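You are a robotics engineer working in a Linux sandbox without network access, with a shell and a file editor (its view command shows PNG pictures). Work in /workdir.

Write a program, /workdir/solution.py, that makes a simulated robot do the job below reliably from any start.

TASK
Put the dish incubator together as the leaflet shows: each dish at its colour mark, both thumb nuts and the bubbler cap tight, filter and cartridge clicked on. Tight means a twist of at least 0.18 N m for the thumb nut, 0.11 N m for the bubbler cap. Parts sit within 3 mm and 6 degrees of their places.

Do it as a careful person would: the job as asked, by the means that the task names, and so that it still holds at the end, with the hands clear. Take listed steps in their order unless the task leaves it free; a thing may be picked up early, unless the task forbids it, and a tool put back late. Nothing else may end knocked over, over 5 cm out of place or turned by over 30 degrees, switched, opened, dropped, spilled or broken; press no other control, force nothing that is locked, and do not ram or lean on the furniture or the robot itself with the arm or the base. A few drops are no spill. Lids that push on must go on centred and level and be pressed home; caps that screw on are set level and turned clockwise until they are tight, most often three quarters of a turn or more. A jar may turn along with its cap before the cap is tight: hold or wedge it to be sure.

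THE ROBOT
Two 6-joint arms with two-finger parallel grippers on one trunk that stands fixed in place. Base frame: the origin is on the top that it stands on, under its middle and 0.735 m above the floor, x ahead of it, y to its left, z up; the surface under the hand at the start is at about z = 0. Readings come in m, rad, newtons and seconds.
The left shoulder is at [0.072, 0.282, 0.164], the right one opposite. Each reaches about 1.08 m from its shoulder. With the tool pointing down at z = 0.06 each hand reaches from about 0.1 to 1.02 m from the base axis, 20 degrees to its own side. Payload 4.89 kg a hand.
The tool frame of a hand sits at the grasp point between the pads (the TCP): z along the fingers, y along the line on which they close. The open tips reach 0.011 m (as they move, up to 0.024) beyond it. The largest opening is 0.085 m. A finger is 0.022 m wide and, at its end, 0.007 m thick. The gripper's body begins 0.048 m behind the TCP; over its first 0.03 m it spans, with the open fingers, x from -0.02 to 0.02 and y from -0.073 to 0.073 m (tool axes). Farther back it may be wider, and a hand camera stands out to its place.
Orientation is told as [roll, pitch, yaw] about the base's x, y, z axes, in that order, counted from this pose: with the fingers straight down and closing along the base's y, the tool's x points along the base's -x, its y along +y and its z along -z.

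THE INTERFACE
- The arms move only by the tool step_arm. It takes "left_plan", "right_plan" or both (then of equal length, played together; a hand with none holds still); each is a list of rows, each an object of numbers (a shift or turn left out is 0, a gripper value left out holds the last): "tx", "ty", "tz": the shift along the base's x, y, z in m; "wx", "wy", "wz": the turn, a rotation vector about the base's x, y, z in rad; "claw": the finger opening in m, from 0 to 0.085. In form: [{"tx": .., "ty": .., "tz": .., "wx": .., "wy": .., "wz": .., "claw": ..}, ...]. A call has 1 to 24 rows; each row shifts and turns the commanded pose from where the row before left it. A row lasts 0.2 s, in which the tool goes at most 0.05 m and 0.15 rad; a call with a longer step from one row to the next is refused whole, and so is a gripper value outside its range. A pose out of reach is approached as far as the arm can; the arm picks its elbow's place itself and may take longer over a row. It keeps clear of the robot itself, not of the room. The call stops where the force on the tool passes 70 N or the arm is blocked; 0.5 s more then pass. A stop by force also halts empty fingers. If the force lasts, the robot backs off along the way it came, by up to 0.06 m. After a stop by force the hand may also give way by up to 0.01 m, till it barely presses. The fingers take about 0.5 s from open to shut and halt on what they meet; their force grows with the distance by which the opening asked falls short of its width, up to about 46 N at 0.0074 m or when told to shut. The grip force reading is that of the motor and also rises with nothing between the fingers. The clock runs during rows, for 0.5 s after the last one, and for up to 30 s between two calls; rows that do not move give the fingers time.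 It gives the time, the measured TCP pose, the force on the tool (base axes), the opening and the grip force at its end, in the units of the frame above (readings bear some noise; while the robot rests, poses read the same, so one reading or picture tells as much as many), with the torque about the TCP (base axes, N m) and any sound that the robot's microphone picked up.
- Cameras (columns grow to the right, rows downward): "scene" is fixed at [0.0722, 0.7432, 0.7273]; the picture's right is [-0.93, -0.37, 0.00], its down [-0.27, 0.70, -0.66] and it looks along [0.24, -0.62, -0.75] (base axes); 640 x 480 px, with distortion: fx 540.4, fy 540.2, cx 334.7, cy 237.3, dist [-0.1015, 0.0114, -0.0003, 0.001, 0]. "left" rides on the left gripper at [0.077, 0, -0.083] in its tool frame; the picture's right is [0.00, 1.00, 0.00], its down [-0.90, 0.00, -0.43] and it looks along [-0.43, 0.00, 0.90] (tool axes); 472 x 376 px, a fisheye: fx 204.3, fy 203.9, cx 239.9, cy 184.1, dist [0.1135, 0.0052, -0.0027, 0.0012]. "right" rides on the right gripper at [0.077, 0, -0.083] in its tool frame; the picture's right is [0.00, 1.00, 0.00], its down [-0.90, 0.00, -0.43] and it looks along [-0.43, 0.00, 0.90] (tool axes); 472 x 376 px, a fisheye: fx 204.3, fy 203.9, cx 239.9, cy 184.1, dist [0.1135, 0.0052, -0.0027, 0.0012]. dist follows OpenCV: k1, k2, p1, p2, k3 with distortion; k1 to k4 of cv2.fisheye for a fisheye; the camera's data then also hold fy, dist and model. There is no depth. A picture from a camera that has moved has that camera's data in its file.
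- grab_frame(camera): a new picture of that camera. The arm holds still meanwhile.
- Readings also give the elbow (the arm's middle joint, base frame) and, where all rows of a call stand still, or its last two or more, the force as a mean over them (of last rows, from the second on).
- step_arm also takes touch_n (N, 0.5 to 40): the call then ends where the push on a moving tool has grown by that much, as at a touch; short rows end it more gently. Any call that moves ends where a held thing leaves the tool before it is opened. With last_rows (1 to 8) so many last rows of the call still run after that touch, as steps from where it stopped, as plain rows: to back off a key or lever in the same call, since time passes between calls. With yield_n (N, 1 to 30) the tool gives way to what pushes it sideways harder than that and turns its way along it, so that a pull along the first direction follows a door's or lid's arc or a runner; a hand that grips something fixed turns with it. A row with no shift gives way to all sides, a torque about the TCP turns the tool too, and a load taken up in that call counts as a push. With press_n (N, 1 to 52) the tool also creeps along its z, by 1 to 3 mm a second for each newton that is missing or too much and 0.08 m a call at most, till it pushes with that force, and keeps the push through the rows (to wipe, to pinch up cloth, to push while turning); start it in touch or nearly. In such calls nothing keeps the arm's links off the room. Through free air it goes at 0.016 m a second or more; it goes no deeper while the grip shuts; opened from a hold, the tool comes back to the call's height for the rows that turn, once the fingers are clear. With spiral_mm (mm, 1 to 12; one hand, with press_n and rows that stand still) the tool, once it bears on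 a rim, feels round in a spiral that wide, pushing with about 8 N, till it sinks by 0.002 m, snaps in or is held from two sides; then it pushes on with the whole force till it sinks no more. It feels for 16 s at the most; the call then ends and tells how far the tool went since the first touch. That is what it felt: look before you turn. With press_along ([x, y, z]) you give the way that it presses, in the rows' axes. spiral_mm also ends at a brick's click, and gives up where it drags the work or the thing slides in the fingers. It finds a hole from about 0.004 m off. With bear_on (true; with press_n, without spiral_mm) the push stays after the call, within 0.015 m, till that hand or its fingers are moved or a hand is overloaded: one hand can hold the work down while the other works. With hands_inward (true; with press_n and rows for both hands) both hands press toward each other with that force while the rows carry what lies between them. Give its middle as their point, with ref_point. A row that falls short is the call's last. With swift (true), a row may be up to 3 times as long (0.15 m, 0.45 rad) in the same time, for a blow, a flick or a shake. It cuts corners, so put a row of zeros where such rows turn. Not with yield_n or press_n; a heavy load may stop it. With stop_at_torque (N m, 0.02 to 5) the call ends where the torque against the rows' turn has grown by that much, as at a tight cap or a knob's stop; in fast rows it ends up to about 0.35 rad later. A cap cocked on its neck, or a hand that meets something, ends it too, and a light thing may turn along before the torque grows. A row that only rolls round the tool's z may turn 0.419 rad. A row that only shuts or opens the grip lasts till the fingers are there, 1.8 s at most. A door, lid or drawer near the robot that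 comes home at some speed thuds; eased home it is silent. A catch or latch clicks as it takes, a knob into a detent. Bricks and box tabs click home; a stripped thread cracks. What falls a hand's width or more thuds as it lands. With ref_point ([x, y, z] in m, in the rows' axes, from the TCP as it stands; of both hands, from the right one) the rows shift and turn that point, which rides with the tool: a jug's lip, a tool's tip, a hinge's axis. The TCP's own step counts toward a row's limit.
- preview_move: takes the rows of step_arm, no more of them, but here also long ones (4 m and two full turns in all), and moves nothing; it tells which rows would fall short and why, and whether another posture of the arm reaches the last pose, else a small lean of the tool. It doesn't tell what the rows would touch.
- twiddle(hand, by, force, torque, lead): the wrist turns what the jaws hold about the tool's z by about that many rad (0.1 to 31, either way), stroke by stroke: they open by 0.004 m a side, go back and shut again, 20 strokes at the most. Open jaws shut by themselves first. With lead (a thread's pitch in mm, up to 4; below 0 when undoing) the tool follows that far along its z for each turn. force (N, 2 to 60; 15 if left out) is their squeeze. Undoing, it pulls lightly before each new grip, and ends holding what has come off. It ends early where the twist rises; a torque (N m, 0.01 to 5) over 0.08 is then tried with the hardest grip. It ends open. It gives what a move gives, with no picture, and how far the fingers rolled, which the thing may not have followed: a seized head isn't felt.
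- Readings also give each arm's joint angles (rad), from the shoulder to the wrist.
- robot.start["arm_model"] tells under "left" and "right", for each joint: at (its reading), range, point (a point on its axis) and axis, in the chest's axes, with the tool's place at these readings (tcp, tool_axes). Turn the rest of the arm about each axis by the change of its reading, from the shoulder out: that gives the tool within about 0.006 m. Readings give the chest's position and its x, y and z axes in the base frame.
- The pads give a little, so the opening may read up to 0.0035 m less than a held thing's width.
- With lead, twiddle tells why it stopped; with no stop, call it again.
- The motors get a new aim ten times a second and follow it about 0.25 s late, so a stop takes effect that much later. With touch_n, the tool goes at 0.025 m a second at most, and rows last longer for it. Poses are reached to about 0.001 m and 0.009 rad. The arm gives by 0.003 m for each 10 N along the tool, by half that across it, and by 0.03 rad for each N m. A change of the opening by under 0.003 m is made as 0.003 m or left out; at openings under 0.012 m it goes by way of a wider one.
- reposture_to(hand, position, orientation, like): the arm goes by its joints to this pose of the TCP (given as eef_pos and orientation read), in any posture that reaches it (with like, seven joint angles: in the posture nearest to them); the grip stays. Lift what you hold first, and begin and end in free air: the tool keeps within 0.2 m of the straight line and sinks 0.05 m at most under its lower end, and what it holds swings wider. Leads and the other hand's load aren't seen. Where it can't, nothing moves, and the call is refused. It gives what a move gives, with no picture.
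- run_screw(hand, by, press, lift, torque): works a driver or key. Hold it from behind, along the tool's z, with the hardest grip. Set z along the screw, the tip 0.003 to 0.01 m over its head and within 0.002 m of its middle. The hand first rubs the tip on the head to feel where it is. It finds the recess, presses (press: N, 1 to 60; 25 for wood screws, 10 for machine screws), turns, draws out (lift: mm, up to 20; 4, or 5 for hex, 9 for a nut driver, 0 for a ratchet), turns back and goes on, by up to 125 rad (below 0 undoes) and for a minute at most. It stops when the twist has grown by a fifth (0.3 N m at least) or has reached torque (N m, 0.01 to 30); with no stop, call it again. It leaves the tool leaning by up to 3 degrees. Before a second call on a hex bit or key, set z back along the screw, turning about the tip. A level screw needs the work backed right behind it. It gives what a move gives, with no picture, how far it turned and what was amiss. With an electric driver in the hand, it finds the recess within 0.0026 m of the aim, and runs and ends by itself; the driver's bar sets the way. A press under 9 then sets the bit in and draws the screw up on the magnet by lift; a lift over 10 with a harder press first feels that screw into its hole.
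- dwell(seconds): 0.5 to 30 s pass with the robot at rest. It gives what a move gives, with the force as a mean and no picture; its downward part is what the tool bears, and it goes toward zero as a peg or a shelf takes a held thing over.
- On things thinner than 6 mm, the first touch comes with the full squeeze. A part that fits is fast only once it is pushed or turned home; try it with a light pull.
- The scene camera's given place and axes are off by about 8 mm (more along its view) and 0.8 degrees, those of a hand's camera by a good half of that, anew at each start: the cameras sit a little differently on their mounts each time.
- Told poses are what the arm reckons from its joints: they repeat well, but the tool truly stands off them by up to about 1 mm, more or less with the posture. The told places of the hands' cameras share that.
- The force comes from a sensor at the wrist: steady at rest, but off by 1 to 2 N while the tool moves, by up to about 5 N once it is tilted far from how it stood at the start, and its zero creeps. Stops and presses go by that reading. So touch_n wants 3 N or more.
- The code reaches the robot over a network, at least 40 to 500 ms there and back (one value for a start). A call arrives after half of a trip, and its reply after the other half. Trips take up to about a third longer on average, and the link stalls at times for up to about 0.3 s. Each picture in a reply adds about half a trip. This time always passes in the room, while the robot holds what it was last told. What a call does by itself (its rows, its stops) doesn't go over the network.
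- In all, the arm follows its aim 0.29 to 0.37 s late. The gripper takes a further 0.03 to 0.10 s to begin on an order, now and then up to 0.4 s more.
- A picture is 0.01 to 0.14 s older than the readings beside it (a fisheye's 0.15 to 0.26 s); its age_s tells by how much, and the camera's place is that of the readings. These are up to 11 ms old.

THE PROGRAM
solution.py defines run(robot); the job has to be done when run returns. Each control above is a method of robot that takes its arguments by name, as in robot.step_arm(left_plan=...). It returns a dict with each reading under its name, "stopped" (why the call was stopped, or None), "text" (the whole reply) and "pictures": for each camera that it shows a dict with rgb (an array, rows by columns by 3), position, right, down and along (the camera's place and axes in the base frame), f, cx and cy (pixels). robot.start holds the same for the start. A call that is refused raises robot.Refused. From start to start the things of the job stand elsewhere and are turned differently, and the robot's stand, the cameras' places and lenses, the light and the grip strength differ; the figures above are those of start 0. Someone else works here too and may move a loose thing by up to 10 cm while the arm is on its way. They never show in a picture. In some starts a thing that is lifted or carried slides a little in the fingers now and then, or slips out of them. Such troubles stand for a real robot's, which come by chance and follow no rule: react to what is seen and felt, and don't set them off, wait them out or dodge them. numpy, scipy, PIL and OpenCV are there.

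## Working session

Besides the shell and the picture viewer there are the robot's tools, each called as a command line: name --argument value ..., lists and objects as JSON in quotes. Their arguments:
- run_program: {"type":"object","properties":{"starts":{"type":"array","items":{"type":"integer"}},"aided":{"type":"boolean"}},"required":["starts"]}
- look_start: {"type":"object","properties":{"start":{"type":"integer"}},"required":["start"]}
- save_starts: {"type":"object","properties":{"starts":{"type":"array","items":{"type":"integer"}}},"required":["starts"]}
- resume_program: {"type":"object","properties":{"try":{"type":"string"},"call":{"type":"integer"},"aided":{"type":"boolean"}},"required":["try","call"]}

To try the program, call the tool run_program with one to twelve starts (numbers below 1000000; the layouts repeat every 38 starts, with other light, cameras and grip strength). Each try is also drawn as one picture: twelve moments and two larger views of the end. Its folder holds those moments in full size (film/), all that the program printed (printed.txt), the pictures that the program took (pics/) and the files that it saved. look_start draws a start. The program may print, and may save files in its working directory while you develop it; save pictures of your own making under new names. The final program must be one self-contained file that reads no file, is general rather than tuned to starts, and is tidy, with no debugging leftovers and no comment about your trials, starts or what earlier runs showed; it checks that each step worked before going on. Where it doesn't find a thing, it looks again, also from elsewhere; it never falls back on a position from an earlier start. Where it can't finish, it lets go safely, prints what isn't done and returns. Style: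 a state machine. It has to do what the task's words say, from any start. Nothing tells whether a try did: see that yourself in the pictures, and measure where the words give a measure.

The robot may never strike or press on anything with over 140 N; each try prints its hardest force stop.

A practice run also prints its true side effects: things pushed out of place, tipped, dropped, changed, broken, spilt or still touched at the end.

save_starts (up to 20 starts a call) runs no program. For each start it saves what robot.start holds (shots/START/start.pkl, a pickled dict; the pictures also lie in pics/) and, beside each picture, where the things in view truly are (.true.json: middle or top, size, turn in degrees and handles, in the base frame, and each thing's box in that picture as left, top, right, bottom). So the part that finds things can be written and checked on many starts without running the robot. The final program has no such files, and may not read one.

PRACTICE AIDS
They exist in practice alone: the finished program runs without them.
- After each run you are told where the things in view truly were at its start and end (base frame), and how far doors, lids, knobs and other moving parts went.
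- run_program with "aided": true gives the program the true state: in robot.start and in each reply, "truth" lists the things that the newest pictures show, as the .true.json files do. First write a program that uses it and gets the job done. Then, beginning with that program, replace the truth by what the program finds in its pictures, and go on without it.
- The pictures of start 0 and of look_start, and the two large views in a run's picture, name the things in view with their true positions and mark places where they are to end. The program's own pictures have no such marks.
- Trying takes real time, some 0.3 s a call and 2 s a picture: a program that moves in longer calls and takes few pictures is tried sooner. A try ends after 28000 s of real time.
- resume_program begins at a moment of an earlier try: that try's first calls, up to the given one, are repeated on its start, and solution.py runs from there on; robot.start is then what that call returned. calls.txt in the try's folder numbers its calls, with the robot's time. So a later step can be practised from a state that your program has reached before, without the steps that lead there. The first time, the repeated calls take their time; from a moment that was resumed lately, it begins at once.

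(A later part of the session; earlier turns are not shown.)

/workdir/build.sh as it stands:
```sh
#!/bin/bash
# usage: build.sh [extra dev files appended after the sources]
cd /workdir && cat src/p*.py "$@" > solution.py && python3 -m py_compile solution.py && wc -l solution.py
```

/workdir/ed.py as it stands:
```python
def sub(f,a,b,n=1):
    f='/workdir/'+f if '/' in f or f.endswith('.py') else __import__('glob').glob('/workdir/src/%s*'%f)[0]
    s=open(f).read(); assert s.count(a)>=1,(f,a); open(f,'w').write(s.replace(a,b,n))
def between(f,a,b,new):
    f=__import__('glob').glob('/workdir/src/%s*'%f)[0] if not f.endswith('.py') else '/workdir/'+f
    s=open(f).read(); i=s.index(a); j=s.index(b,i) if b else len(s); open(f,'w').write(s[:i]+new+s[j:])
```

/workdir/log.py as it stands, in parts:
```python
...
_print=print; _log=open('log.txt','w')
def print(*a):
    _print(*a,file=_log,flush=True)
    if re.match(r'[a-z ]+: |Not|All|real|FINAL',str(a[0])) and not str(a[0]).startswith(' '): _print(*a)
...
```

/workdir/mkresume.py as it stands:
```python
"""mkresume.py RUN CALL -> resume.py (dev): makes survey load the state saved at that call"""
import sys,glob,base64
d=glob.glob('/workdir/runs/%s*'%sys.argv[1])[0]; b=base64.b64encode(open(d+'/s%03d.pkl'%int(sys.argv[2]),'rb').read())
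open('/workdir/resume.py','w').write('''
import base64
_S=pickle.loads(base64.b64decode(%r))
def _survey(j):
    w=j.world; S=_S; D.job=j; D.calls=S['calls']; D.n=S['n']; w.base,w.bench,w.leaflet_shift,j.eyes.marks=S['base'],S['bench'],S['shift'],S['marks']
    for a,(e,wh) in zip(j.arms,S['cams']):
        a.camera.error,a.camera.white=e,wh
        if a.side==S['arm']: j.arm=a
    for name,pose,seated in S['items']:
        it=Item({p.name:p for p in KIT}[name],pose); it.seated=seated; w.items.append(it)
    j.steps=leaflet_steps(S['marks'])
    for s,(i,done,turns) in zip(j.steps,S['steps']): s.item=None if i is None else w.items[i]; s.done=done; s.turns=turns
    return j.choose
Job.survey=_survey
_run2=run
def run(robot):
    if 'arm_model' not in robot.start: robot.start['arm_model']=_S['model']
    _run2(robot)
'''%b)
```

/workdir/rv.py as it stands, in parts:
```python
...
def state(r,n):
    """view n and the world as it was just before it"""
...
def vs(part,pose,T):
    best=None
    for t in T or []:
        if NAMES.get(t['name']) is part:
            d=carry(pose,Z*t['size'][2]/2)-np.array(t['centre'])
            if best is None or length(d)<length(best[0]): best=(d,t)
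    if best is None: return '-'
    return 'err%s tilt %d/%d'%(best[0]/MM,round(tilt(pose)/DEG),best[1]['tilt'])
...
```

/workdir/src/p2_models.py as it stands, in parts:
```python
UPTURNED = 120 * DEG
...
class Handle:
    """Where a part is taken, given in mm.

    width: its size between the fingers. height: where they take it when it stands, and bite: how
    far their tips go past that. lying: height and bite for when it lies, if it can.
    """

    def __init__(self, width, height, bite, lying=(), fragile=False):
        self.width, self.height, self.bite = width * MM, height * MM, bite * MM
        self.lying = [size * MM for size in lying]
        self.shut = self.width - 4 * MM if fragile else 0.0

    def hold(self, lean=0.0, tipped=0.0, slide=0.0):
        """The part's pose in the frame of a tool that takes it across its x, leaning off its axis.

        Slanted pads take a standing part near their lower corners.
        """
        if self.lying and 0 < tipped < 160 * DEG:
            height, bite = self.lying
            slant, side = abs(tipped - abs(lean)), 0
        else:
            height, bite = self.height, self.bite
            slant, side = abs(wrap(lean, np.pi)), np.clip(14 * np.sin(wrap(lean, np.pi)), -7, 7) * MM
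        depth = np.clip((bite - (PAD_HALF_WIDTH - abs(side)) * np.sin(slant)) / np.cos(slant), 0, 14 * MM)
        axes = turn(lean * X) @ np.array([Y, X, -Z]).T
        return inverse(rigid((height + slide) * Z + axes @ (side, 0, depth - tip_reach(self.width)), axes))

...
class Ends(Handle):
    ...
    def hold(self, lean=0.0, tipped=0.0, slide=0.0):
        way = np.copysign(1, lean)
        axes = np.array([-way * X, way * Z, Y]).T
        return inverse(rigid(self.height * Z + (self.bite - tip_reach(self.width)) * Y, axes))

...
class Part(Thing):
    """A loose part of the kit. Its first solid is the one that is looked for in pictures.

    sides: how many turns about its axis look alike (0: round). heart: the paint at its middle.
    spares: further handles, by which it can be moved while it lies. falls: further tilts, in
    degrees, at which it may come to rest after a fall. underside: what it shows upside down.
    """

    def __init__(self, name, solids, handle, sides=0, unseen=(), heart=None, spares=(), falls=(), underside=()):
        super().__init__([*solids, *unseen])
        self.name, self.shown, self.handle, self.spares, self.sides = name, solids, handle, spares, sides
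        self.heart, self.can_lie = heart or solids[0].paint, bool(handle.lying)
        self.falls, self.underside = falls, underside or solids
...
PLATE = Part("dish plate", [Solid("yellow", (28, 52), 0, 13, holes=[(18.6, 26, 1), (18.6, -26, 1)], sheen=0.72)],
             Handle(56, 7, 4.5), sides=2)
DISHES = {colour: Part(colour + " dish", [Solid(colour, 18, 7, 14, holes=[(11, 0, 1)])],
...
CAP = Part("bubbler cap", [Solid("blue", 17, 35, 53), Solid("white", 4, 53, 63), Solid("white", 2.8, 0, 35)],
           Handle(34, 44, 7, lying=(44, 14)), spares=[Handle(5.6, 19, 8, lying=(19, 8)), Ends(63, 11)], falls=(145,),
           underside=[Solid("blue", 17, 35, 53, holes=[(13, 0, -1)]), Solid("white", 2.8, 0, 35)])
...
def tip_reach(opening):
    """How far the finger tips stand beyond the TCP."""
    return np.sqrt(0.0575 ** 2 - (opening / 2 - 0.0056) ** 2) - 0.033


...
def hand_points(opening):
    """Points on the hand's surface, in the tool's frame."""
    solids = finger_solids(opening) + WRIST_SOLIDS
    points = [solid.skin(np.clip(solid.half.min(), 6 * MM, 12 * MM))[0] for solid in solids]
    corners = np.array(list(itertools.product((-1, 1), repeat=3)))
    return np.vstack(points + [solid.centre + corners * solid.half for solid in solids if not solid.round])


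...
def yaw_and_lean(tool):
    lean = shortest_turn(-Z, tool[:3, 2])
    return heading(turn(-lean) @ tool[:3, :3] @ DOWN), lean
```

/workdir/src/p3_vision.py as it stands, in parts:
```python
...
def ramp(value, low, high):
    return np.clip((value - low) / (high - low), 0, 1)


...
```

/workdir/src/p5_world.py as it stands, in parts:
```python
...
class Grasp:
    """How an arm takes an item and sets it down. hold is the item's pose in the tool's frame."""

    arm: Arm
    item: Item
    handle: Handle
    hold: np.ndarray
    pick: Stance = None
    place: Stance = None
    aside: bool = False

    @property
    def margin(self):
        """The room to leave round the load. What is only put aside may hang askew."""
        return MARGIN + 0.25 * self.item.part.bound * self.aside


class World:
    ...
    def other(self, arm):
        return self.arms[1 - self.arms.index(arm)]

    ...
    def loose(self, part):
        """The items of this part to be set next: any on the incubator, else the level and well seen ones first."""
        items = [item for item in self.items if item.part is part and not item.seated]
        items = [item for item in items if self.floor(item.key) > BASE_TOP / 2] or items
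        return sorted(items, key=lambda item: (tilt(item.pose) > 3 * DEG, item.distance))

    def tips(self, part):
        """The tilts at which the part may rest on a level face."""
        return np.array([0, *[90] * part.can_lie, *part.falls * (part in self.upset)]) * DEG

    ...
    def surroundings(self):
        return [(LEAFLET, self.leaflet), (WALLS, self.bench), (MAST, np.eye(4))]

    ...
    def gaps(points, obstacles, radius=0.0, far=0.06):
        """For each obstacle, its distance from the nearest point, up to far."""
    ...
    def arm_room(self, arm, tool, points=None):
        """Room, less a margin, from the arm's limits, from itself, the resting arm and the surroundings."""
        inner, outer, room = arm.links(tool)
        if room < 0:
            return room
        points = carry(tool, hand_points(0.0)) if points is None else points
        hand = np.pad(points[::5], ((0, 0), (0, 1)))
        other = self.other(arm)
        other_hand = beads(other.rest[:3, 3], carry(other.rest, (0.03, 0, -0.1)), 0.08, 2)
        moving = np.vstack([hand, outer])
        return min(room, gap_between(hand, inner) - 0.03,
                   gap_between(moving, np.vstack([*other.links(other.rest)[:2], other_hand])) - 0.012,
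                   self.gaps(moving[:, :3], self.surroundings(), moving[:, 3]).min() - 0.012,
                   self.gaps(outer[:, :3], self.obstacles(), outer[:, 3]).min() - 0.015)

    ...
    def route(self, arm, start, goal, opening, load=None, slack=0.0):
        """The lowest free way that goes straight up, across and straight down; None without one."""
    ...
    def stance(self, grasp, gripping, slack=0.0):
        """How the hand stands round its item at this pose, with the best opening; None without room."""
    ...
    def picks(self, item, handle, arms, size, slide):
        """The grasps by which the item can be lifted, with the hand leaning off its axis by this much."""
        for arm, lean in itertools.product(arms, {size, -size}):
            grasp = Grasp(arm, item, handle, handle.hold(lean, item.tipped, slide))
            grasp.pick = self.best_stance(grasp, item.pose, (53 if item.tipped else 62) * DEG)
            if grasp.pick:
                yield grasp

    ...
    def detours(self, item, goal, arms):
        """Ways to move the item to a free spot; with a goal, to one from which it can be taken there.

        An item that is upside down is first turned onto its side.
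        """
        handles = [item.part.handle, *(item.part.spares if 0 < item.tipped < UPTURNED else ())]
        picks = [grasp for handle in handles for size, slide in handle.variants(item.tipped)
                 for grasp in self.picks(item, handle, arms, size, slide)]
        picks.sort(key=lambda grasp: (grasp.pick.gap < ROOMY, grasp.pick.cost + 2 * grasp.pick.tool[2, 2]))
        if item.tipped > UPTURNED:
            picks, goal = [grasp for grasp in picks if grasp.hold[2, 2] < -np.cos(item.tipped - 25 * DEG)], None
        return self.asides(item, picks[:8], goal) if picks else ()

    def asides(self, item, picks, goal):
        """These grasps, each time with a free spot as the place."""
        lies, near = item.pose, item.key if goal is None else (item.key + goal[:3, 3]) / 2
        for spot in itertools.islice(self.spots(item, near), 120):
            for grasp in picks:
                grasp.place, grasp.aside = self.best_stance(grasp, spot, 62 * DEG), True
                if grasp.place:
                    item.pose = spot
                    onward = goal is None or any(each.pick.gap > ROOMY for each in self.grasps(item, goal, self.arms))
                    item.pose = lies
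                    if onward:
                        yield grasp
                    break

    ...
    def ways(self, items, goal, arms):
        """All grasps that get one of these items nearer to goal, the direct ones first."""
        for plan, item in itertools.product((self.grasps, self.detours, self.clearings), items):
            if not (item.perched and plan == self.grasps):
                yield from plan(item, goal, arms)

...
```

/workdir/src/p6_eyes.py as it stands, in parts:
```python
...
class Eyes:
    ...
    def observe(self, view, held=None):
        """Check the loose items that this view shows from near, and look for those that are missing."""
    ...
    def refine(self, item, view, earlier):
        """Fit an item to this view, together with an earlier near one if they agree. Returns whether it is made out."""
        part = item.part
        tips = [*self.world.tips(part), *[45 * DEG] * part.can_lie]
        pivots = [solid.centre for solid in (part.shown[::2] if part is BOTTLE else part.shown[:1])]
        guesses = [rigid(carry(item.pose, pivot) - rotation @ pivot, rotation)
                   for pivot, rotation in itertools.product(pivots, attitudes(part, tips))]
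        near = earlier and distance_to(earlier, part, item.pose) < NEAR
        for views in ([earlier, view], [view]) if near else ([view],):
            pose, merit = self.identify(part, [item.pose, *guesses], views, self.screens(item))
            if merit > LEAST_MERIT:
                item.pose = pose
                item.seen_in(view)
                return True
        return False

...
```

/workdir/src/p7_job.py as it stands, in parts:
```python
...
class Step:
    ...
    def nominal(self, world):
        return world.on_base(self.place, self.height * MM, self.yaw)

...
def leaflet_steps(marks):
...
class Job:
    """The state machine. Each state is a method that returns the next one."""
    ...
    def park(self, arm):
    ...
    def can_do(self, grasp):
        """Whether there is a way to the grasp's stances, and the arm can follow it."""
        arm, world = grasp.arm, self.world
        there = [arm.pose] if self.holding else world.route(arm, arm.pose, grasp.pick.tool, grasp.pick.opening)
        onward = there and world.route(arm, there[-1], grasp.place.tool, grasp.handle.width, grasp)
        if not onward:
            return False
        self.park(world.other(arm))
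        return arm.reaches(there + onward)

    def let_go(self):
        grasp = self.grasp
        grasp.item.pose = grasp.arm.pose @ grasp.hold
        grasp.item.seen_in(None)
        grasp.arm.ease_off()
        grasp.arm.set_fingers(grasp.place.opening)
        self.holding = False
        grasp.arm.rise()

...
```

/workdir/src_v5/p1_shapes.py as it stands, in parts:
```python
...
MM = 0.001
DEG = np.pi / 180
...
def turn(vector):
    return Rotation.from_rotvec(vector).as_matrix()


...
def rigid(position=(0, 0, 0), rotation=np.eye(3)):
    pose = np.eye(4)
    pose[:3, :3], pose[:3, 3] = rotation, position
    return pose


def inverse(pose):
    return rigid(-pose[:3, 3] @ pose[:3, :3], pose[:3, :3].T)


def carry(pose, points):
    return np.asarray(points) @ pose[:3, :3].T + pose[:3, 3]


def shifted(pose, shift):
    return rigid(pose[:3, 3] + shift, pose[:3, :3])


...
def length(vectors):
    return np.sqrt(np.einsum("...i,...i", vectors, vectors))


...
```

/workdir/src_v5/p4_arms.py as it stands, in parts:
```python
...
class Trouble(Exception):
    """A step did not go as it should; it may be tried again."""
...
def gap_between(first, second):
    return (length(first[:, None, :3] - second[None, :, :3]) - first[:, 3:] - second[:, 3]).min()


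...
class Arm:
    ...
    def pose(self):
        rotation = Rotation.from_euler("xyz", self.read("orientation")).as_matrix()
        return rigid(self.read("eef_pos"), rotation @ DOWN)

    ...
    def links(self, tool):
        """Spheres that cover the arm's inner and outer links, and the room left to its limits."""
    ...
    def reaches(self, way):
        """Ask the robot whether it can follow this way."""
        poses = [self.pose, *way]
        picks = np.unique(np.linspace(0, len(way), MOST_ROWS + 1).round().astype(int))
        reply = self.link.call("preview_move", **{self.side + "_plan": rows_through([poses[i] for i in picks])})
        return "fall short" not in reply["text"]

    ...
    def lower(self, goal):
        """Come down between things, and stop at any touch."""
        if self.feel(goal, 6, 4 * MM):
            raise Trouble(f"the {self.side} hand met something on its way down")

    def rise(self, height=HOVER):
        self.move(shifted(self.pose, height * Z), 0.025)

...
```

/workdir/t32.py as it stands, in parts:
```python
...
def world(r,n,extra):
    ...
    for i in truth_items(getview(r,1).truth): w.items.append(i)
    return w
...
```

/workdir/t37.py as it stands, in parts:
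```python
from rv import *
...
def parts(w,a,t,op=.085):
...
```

```bash
cd /workdir; cat > /tmp/e.py <<'E'
import sys; sys.path.insert(0,'/workdir')
from ed import *
sub('p2','''lying: height and bite for when it lies, if it can.
''','''lying: height and bite for when it lies, if it can.
    along: how far from its middle they take it.
''')
sub('p2','''lying=(), fragile=False):
        self.width, self.height, self.bite = width * MM, height * MM, bite * MM''','''lying=(), along=0, fragile=False):
        self.width, self.height, self.bite, self.along = width * MM, height * MM, bite * MM, along * MM''')
sub('p2','''        return inverse(rigid((height + slide) * Z + axes @ (side, 0, depth - tip_reach(self.width)), axes))''','''        return inverse(rigid((0, self.along, height + slide) + axes @ (side, 0, depth - tip_reach(self.width)), axes))''')
sub('p2','Handle(56, 7, 4.5), sides=2)','Handle(56, 7, 4.5), sides=2, spares=[Handle(56, 7, 4.5, along=along) for along in (22, 42)])')
sub('p2','spares: further handles, by which it can be moved while it lies. falls','spares: further handles, by which it can be moved aside. falls')
sub('p5','handles = [item.part.handle, *(item.part.spares if 0 < item.tipped < UPTURNED else ())]','''part = item.part
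        handles = [part.handle, *part.spares * (0 < item.tipped < UPTURNED or not part.can_lie)]''')
sub('p5','return self.asides(item, picks[:8], goal) if picks else ()','return self.asides(item, picks, goal) if picks else ()')
sub('p5','''        """These grasps, each time with a free spot as the place."""''','''        """The best of these grasps that are within reach, each time with a free spot as the place."""''')
sub('p5','''            for grasp in picks:
                grasp.place''','''            for grasp in [grasp for grasp in picks if grasp.in_reach][:8]:
                grasp.place''')
sub('p5','''    aside: bool = False
''','''    aside: bool = False
    in_reach: bool = True
''')
sub('p5','''        hand = np.pad(points[::5], ((0, 0), (0, 1)))
''','''        hand = np.c_[points, -10 * MM * ramp(length(points - tool[:3, 3]), 0.06, 0.04)][::5]
''')
sub('p5','''"""Room, less a margin, from the arm's limits, from itself, the resting arm and the surroundings."""''','''"""Room, less a margin, from the arm's limits, from itself, the resting arm and the surroundings.

        The margin is smallest at the finger tips.
        """''')
between('p7','        there = [arm.pose] if self.holding','    def let_go','''        there = [arm.pose] if self.holding else world.route(arm, arm.pose, grasp.pick.tool, grasp.pick.opening)
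        if there:
            self.park(world.other(arm))
        grasp.in_reach = bool(there) and arm.reaches(there)
        onward = grasp.in_reach and world.route(arm, there[-1], grasp.place.tool, grasp.handle.width, grasp)
        return bool(onward) and arm.reaches(there + onward)

''')
sub('p4','''            raise Trouble(f"the {self.side} hand met something on its way down")
''','''            raise Trouble(f"the {self.side} hand met something on its way down")
        if length((self.pose - goal)[:3, 3]) > 2.5 * MM:
            raise Trouble(f"the {self.side} hand did not get all the way down")
''')
E
python3 /tmp/e.py; cat > t53.py <<'E'
from t37 import *
def lst(r,n,part,k=8):
    v,w,e=state(r,n); w.upset.add(part); e.observe(v)
    st=[s for s in leaflet_steps(e.marks) if s.part is part][-1]; goal=shifted(st.nominal(w),st.loose*MM*Z); it=w.loose(part)[0]; print(carry(inverse(w.bench),it.key)/MM,vs(part,it.pose,v.truth))
    t=time.time()
    for g in itertools.islice(w.ways([it],goal,w.arms),k):
        print(g.item.part.name,g.arm.side,'w%d a%d lean %.0f/%.0f gap %.1f/%.1f'%(g.handle.width/MM,g.handle.along/MM,*(length(yaw_and_lean(p.tool)[1])/DEG for p in (g.pick,g.place)),g.pick.gap/MM,g.place.gap/MM),g.aside,g.pick.tool[:3,2],parts(w,g.arm,g.pick.tool)[:6],bool(w.route(g.arm,g.arm.rest,g.pick.tool,g.pick.opening)),'%.0fs'%(time.time()-t)); g.in_reach=False
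if __name__=='__main__': lst('030_start143',14,PLATE); lst('030_start148',67,CAP,4)
E
python3 t53.py
```

```text
[-20.5 348.2 -33.5] err[ 0.1 -0.2 -0.5] tilt 0/0
dish plate right w56 a0 lean 15/15 gap 7.6/7.7 False [ 0.1  0.2 -1. ] [124. 421.   4.  48.  48.   7.] True 0s
dish plate right w56 a0 lean 15/15 gap 9.6/9.7 False [ 0.1  0.2 -1. ] [124. 421.   4.  48.  48.   8.] True 0s
dish plate right w56 a42 lean 0/0 gap 10.0/10.0 True [ 0. -0. -1.] [166. 393.   5.  48.  48.  10.] True 1s
dish plate right w56 a0 lean 15/15 gap 9.6/10.0 True [ 0.1  0.2 -1. ] [124. 421.   4.  48.  48.   8.] True 1s
dish plate right w56 a42 lean 0/0 gap 8.0/9.0 True [ 0. -0. -1.] [166. 394.   6.  48.  48.  10.] True 1s
dish plate right w56 a22 lean 0/0 gap 10.0/10.0 True [ 0. -0. -1.] [147. 390.   4.  48.  48.   1.] True 1s
dish plate right w56 a0 lean 15/15 gap 7.6/8.6 True [ 0.1  0.2 -1. ] [124. 421.   4.  48.  48.   7.] True 1s
dish plate right w56 a22 lean 15/15 gap 9.6/10.0 True [ 0.1  0.2 -1. ] [124. 420.   2.  48.  48.  18.] True 2s
[ 218.  -658.3  -31. ] err[-0.7 -0.5 -0. ] tilt 90/90Traceback (most recent call last):
  File "/workdir/t53.py", line 8, in <module>
    if __name__=='__main__': lst('030_start143',14,PLATE); lst('030_start148',67,CAP,4)
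                                                           ~~~^^^^^^^^^^^^^^^^^^^^^^^^^
  File "/workdir/t53.py", line 6, in lst
    for g in itertools.islice(w.ways([it],goal,w.arms),k):
             ~~~~~~~~~~~~~~~~^^^^^^^^^^^^^^^^^^^^^^^^^^^^
  File "/workdir/src/p5_world.py", line 317, in ways
    yield from plan(item, goal, arms)
               ~~~~^^^^^^^^^^^^^^^^^^
  File "/workdir/src/p5_world.py", line 280, in detours
    handles = [part.handle, *part.spares * (0 < item.tipped < UPTURNED or not part.can_lie)]
                             ~~~~~~~~~~~~^~~~~~~~~~~~~~~~~~~~~~~~~~~~~~~~~~~~~~~~~~~~~~~~~~
TypeError: can't multiply sequence by non-int of type 'numpy.bool'
```

```bash
cd /workdir; cat > /tmp/e.py <<'E'
import sys; sys.path.insert(0,'/workdir')
from ed import *
sub('p5','*part.spares * (0 < item.tipped < UPTURNED or not part.can_lie)]','*(part.spares if 0 < item.tipped < UPTURNED or not part.can_lie else ())]')
E
python3 /tmp/e.py; python3 -c "
from t53 import *
lst('030_start148',67,CAP,4)"; ls runs/030_start143/s0*; python3 mkresume.py 030_start143 48; cat > probe.py <<'E'

def _plan(j):
    w=j.world; it=w.loose(PLATE)[0]
    for a in j.arms: j.park(a)
    for a in j.arms:
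      for h in [PLATE.handle,*PLATE.spares]:
        for lean in np.arange(-60,61,15)*DEG:
          for ang in (0,np.pi):
            g=Grasp(a,it,h,h.hold(lean)); st=w.stance(g,it.pose@rigid(rotation=turn(ang*Z)),slack=2*MM)
            if not st: continue
            t=st.tool; W=w.route(a,a.pose,t,st.opening,None,6*MM)
            if not W: continue
            ok=a.reaches(W); txt=j.link.reading['text']
            P=carry(t,hand_points(.076)); inner,outer,room=a.links(t); hand=np.c_[P,np.zeros(len(P))]; o=w.other(a); O=np.vstack(o.links(o.rest)[:2])
            _print(a.side[0],'a%d l%d t%d'%(h.along/MM,round(lean/DEG),ang),np.round(np.array([room,gap_between(hand,inner),gap_between(hand,O),gap_between(outer,O),w.gaps(np.vstack([inner,outer])[:,:3],w.surroundings()[2:],np.vstack([inner,outer])[:,3])[0]])/MM).astype(int),'OK' if ok else txt[txt.index('fall short')+11:][:110].replace('\n',' '))
    return None
Job.plan=_plan
E
./build.sh log.py resume.py probe.py
```

```text
[ 218.  -658.3  -31. ] err[-0.7 -0.5 -0. ] tilt 90/90
runs/030_start143/s029.pkl
runs/030_start143/s048.pkl
runs/030_start143/s076.pkl
2235 solution.py
```

resume_program --try "030_start143" --call 48 --aided true

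```text
start 143: the program ran to its end; ended at 145 s after 13 calls; force stops 0; side effects: none; picture: runs/031_start143/film.png
truly, at the start (base frame, m): dish plate middle [0.268, 0.182, 0.015], turned 96.0 degrees; dish plate middle [0.194, 0.345, 0.015], turned -29.0 degrees; blue culture dish middle [0.188, -0.262, 0.015], turned -89.0 degrees; red culture dish middle [0.252, -0.196, 0.015], turned -89.0 degrees; green culture dish middle [0.253, -0.261, 0.015], turned -89.0 degrees; yellow culture dish middle [0.187, -0.197, 0.015], turned -89.0 degrees; chamber cover middle [0.396, 0.323, 0.037], turned 78.0 degrees; humidifier bottle middle [0.386, 0.143, 0.042], turned -155.0 degrees; thumb nut middle [0.201, -0.331, 0.016], turned 18.0 degrees; thumb nut middle [0.253, -0.368, 0.015], turned -9.0 degrees; bubbler cap middle [0.372, -0.353, 0.025], turned 133.0 degrees; gas filter middle [0.321, -0.261, 0.024], turned -89.0 degrees; carbon cartridge middle [0.401, -0.227, 0.021], turned 128.0 degrees; incubator leaflet middle [0.56, -0.003, 0.133], turned -89.0 degrees; incubator kit board middle [0.29, -0.006, 0.023], turned -89.0 degrees
truly, at the end (base frame, m): dish plate middle [0.217, 0.088, 0.055], turned 91.0 degrees; dish plate middle [0.194, 0.345, 0.015], turned -29.0 degrees; blue culture dish middle [0.188, -0.262, 0.015], turned -89.0 degrees; red culture dish middle [0.252, -0.196, 0.015], turned -89.0 degrees; green culture dish middle [0.253, -0.261, 0.015], turned -89.0 degrees; yellow culture dish middle [0.187, -0.197, 0.015], turned -89.0 degrees; chamber cover middle [0.396, 0.323, 0.037], turned 78.0 degrees; humidifier bottle middle [0.386, 0.143, 0.042], turned -155.0 degrees; thumb nut middle [0.201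, -0.331, 0.016], turned 18.0 degrees; thumb nut middle [0.253, -0.368, 0.015], turned -9.0 degrees; bubbler cap middle [0.372, -0.353, 0.025], turned 133.0 degrees; gas filter middle [0.321, -0.261, 0.024], turned -89.0 degrees; carbon cartridge middle [0.401, -0.227, 0.021], turned 128.0 degrees
l a0 l60 t3 [  2  24 439 317  60]  row 23, 24 (row 23: the arm would meet the robot's body; short by 0.005 m and 0.0 rad; no clear posture reach
l a42 l-45 t0 [  3  37 403 323  60] OK
r a0 l-30 t0 [ 64 450  20  22  20]  row 22, 23, 24 (row 22: the arm would meet the other arm; short by 0.011 m and 0.017 rad; no clear posture re
r a0 l-15 t0 [124 446  20  35  19]  row 22, 23, 24 (row 22: the arm would meet the other arm; short by 0.011 m and 0.017 rad; no clear posture re
r a22 l-15 t0 [124 445  15  28  29]  row 22, 23, 24 (row 22: the arm would meet the other arm; short by 0.009 m and 0.017 rad; no clear posture re
r a22 l0 t0 [147 415  19  39  12]  row 22, 23, 24 (row 22: the arm would meet the other arm; short by 0.01 m and 0.017 rad; no clear posture rea
r a42 l-15 t0 [124 443  10  24  38]  row 21, 22, 23, 24 (row 21: the arm would meet the other arm; short by 0.028 m and 0.052 rad; no clear postur
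r a42 l0 t0 [165 418  14  33  21]  row 22, 23, 24 (row 22: the arm would meet the other arm; short by 0.027 m and 0.052 rad; no clear posture re
real 27 s, calls 61, pictures 15
```

```bash
cd /workdir && ls && cat build.sh && wc -l src/*.py
```

```text
__pycache__
a1.py
a2.py
a3.py
a4.py
ba0.py
base0.py
build.sh
cal006.npy
cam0.py
col1.py
crops.py
data.py
dbg.py
dev.py
e1.py
e2.py
e3.py
e4.py
e5.py
e6.py
e7.py
e8.py
e9.py
ed.py
exp1.py
exp10.py
exp2.py
exp3.py
exp4.py
exp5.py
exp6.py
exp7.py
exp8.py
exp9.py
expc.py
hist.py
layout.py
lg.sh
lib0.py
log.py
log.txt
m1.py
m2.py
m3.py
meas.py
meas2.py
mkresume.py
mont.py
montage.py
moved.py
offs.py
pics
plan2.py
plan_test.py
probe.py
probe1.py
pt_a.txt
pt_b.txt
reach.py
resume.py
runs
rv.py
shots
solution.py
src
src_v1
src_v2
src_v3
src_v4
src_v5
start0
surv.py
t1.py
t10.py
t11.py
t11_after.txt
t11_before.txt
t12.py
t13.py
t14.py
t14_after.txt
t14_before.txt
t15.py
t16.py
t17.py
t18.py
t19.py
t2.py
t20.py
t21.py
t22.py
t23.py
t24.py
t25.py
t26.py
t27.py
t28.py
t29.py
t3.py
t30.py
t31.py
t32.py
t33.py
t34.py
t35.py
t36.py
t37.py
t38.py
t39.py
t4.py
t40.py
t41.py
t42.py
t43.py
t44.py
t45.py
t46.py
t47.py
t48.py
t49.py
t5.py
t50.py
t51.py
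t52.py
t53.py
t6.py
t7.py
t8.py
t9.py
truth_tab.py
truthworld.py
view
viz.py
walls.py
#!/bin/bash
# usage: build.sh [extra dev files appended after the sources]
cd /workdir && cat src/p*.py "$@" > solution.py && python3 -m py_compile solution.py && wc -l solution.py
   203 src/p1_shapes.py
   198 src/p2_models.py
   280 src/p3_vision.py
   199 src/p4_arms.py
   335 src/p5_world.py
   386 src/p6_eyes.py
   495 src/p7_job.py
  2096 total
```

```bash
cd /workdir && cat src/p4_arms.py
```

```text
# ---------------------------------------------------------------- the arms

MOST_ROWS = 24
HOVER = 0.06


class Trouble(Exception):
    """A step did not go as it should; it may be tried again."""


def beads(start, end, radius, count):
    """A link as a row of spheres: x, y, z and radius."""
    return np.c_[np.linspace(start, end, count), np.full(count, radius)]


def gap_between(first, second):
    return (length(first[:, None, :3] - second[None, :, :3]) - first[:, 3:] - second[:, 3]).min()


def line(start, goal, step=0.045):
    """Poses one row apart on the straight way from start to goal, without start."""
    shift, swing = goal[:3, 3] - start[:3, 3], rotvec(goal[:3, :3] @ start[:3, :3].T)
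    count = int(max(length(shift) / step, length(swing) / 0.14)) + 1
    return [rigid(start[:3, 3] + share * shift, turn(share * swing) @ start[:3, :3])
            for share in np.arange(1, count + 1) / count]


def rows_through(poses):
    steps = [np.r_[after[:3, 3] - before[:3, 3], rotvec(after[:3, :3] @ before[:3, :3].T)]
             for before, after in zip(poses, poses[1:])]
    return [dict(zip(("tx", "ty", "tz", "wx", "wy", "wz"), step.tolist())) for step in steps]


class Link:
    """The robot and its latest readings."""

    def __init__(self, robot):
        self.robot, self.reading, self.sounds = robot, dict(robot.start), ""

    def call(self, control, **arguments):
        try:
            reply = getattr(self.robot, control)(**arguments)
        except self.robot.Refused as refusal:
            raise Trouble(f"{control} was refused: {refusal}") from refusal
        self.reading.update(reply)
        self.sounds += str(reply.get("heard", ""))
        return reply


class Arm:
    """One arm: its geometry, its readings and its moves."""

    UPPER, FORE, SIDESTEP, WRIST, HAND = 0.425, 0.392, 0.134, 0.1, 0.242
    ROLL_LIMIT, ELBOW_ROOM, GIVE = 2.85, 0.31, 0.3 * MM

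    def __init__(self, link, side):
        self.link, self.side = link, side
        self.mirror = -1 if side == "left" else 1
        self.shoulder = np.add(link.robot.start["arm_model"][side]["point"][0], link.reading["chest position"])
        self.camera = Camera()
        self.rest = rigid(self.shoulder + (0.27, 0.2 * self.mirror, 0.456), DOWN)

    @property
    def pose(self):
        rotation = Rotation.from_euler("xyz", self.read("orientation")).as_matrix()
        return rigid(self.read("eef_pos"), rotation @ DOWN)

    @property
    def opening(self):
        return float(self.read("grip_width"))

    def read(self, name):
        return np.array(self.link.reading[f"{self.side}_{name}"])

    def pan(self, tool):
        """The direction of the arm's plane."""
        wrist = tool[:3, 3] - self.HAND * tool[:3, 2] - self.shoulder
        offset = np.arcsin(min(1, self.SIDESTEP / length(wrist[:2])))
        return np.arctan2(wrist[1], wrist[0]) - self.mirror * offset

    def links(self, tool):
        """Spheres that cover the arm's inner and outer links, and the room left to its limits."""
        pan, along = self.pan(tool), tool[:3, 2]
        out = np.array([np.cos(pan), np.sin(pan), 0])
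        across = np.cross(Z, out)
        inward = self.mirror * across
        wrist = tool[:3, 3] - self.HAND * along
        offset = np.cross(along, across)
        knuckle = wrist - self.WRIST * unit(offset)
        span = np.array([(knuckle - self.shoulder) @ out, knuckle[2] - self.shoulder[2]])
        reach = length(span)
        cosine = (self.UPPER ** 2 + reach ** 2 - self.FORE ** 2) / (2 * self.UPPER * reach)
        rise = np.arctan2(span[1], span[0]) + np.arccos(np.clip(cosine, -1, 1))
        elbow = self.shoulder + self.UPPER * (np.cos(rise) * out + np.sin(rise) * Z)
        step = self.SIDESTEP * inward
        inner = np.vstack([beads(self.shoulder * (1, 1, 0), self.shoulder, 0.065, 4),
                           beads(self.shoulder, self.shoulder + 1.1 * step, 0.06, 4),
                           beads(self.shoulder + step, elbow + step, 0.052, 11)])
        outer = np.vstack([beads(elbow + step, elbow, 0.065, 3), beads(elbow, knuckle - step, 0.048, 10),
                           beads(knuckle - step, knuckle - step / 2, 0.066, 2), beads(knuckle, wrist, 0.052, 3),
                           beads(wrist - 0.015 * along, wrist + 0.12 * along, 0.044, 4)])
        roll = angle_between(tool[:3, 0], -unit(offset))
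        room = min(reach - 0.157, 0.8 - reach, span[0] - 0.02, length(offset) - 0.4, (self.ROLL_LIMIT - roll) / 4,
                   (0.75 - unit(offset)[2]) / 4)
        return inner, outer, room

    def sweep(self, start, goal, elbow_room=ELBOW_ROOM):
        """A way across that stays clear of the arm's own foot and keeps the wrist's roll in range."""
        def angles(tool):
            yaw, lean = yaw_and_lean(tool)
            return np.r_[self.pan(tool) + wrap(yaw - self.pan(tool)), lean]

        def pushed_out(position):
            offset = (position - self.shoulder) * (1, 1, 0)
            return position + unit(offset) * max(0, elbow_room - length(offset))

        first, last = angles(start), angles(goal)
        here, there = pushed_out(start[:3, 3]), pushed_out(goal[:3, 3])
        count = int(max(length(there - here) / 0.04, length(last - first) / 0.13)) + 1
        corners = [start]
        for share in np.arange(count + 1) / count:
            between = first + share * (last - first)
            corners.append(rigid(pushed_out(here + share * (there - here)), attitude(between[0], between[1:])))
        corners.append(goal)
        return [pose for before, after in zip(corners, corners[1:]) if not np.allclose(before, after)
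                for pose in line(before, after)]

    def reaches(self, way):
        """Ask the robot whether it can follow this way."""
        poses = [self.pose, *way]
        picks = np.unique(np.linspace(0, len(way), MOST_ROWS + 1).round().astype(int))
        reply = self.link.call("preview_move", **{self.side + "_plan": rows_through([poses[i] for i in picks])})
        return "fall short" not in reply["text"]

    def step(self, rows, **options):
        """Play rows. Returns why they were stopped, if they were."""
        for first in range(0, len(rows), MOST_ROWS):
            plan = {self.side + "_plan": rows[first:first + MOST_ROWS]}
            stopped = self.link.call("step_arm", **plan, **options)["stopped"]
            if stopped:
                return stopped
        return None

    def follow(self, way):
        """Go through free air, and make sure that the way's end was reached."""
        goal = way[-1]
        for _ in range(3):
            stopped = self.step(rows_through([self.pose, *way]) + [{}])
            miss = length(self.pose[:3, 3] - goal[:3, 3])
            if stopped or miss > 20 * MM:
                break
            if miss < 1.5 * MM:
                return
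            way = line(self.pose, goal)
        if stopped or miss > 4 * MM:
            raise Trouble(f"the {self.side} hand did not get where it was sent: {stopped or 'out of reach'}")

    def move(self, goal, step=0.045):
        self.follow(line(self.pose, goal, step))

    def shift_to(self, position):
        self.move(rigid(position, self.pose[:3, :3]))

    def feel(self, goal, force=4, step=1.2 * MM):
        """Creep toward goal. Returns whether something was touched on the way."""
        return self.step(rows_through([self.pose, *line(self.pose, goal, step)]), touch_n=force) is not None

    def lower(self, goal):
        """Come down between things, and stop at any touch."""
        if self.feel(goal, 6, 4 * MM):
            raise Trouble(f"the {self.side} hand met something on its way down")
        if length((self.pose - goal)[:3, 3]) > 2.5 * MM:
            raise Trouble(f"the {self.side} hand did not get all the way down")

    def rise(self, height=HOVER):
        self.move(shifted(self.pose, height * Z), 0.025)

    def press(self, force, rows, **options):
        self.step([{}] * rows, press_n=force, press_along=[0, 0, -1], **options)

    def ease_off(self):
        """Take away the push that a press leaves behind."""
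        push = self.read("contact_force")[2]
        if push > 6:
            self.feel(shifted(self.pose, push * self.GIVE * Z), step=0.5 * MM)

    def set_fingers(self, opening):
        if abs(opening - self.opening) > 1.5 * MM:
            self.step([{"claw": float(np.clip(opening, 0, WIDE_OPEN))}, {}, {}])

    def holds(self, handle, within=2.5 * MM):
        return abs(self.opening - handle.width) < within

    def picture(self, other):
        picture = self.link.call("grab_frame", camera=self.side)["pictures"][self.side]
        body = np.vstack([self.links(self.pose)[0], *other.links(other.pose)[:2]])
        return View(picture, self.camera, self.pose, self.opening, body)
```

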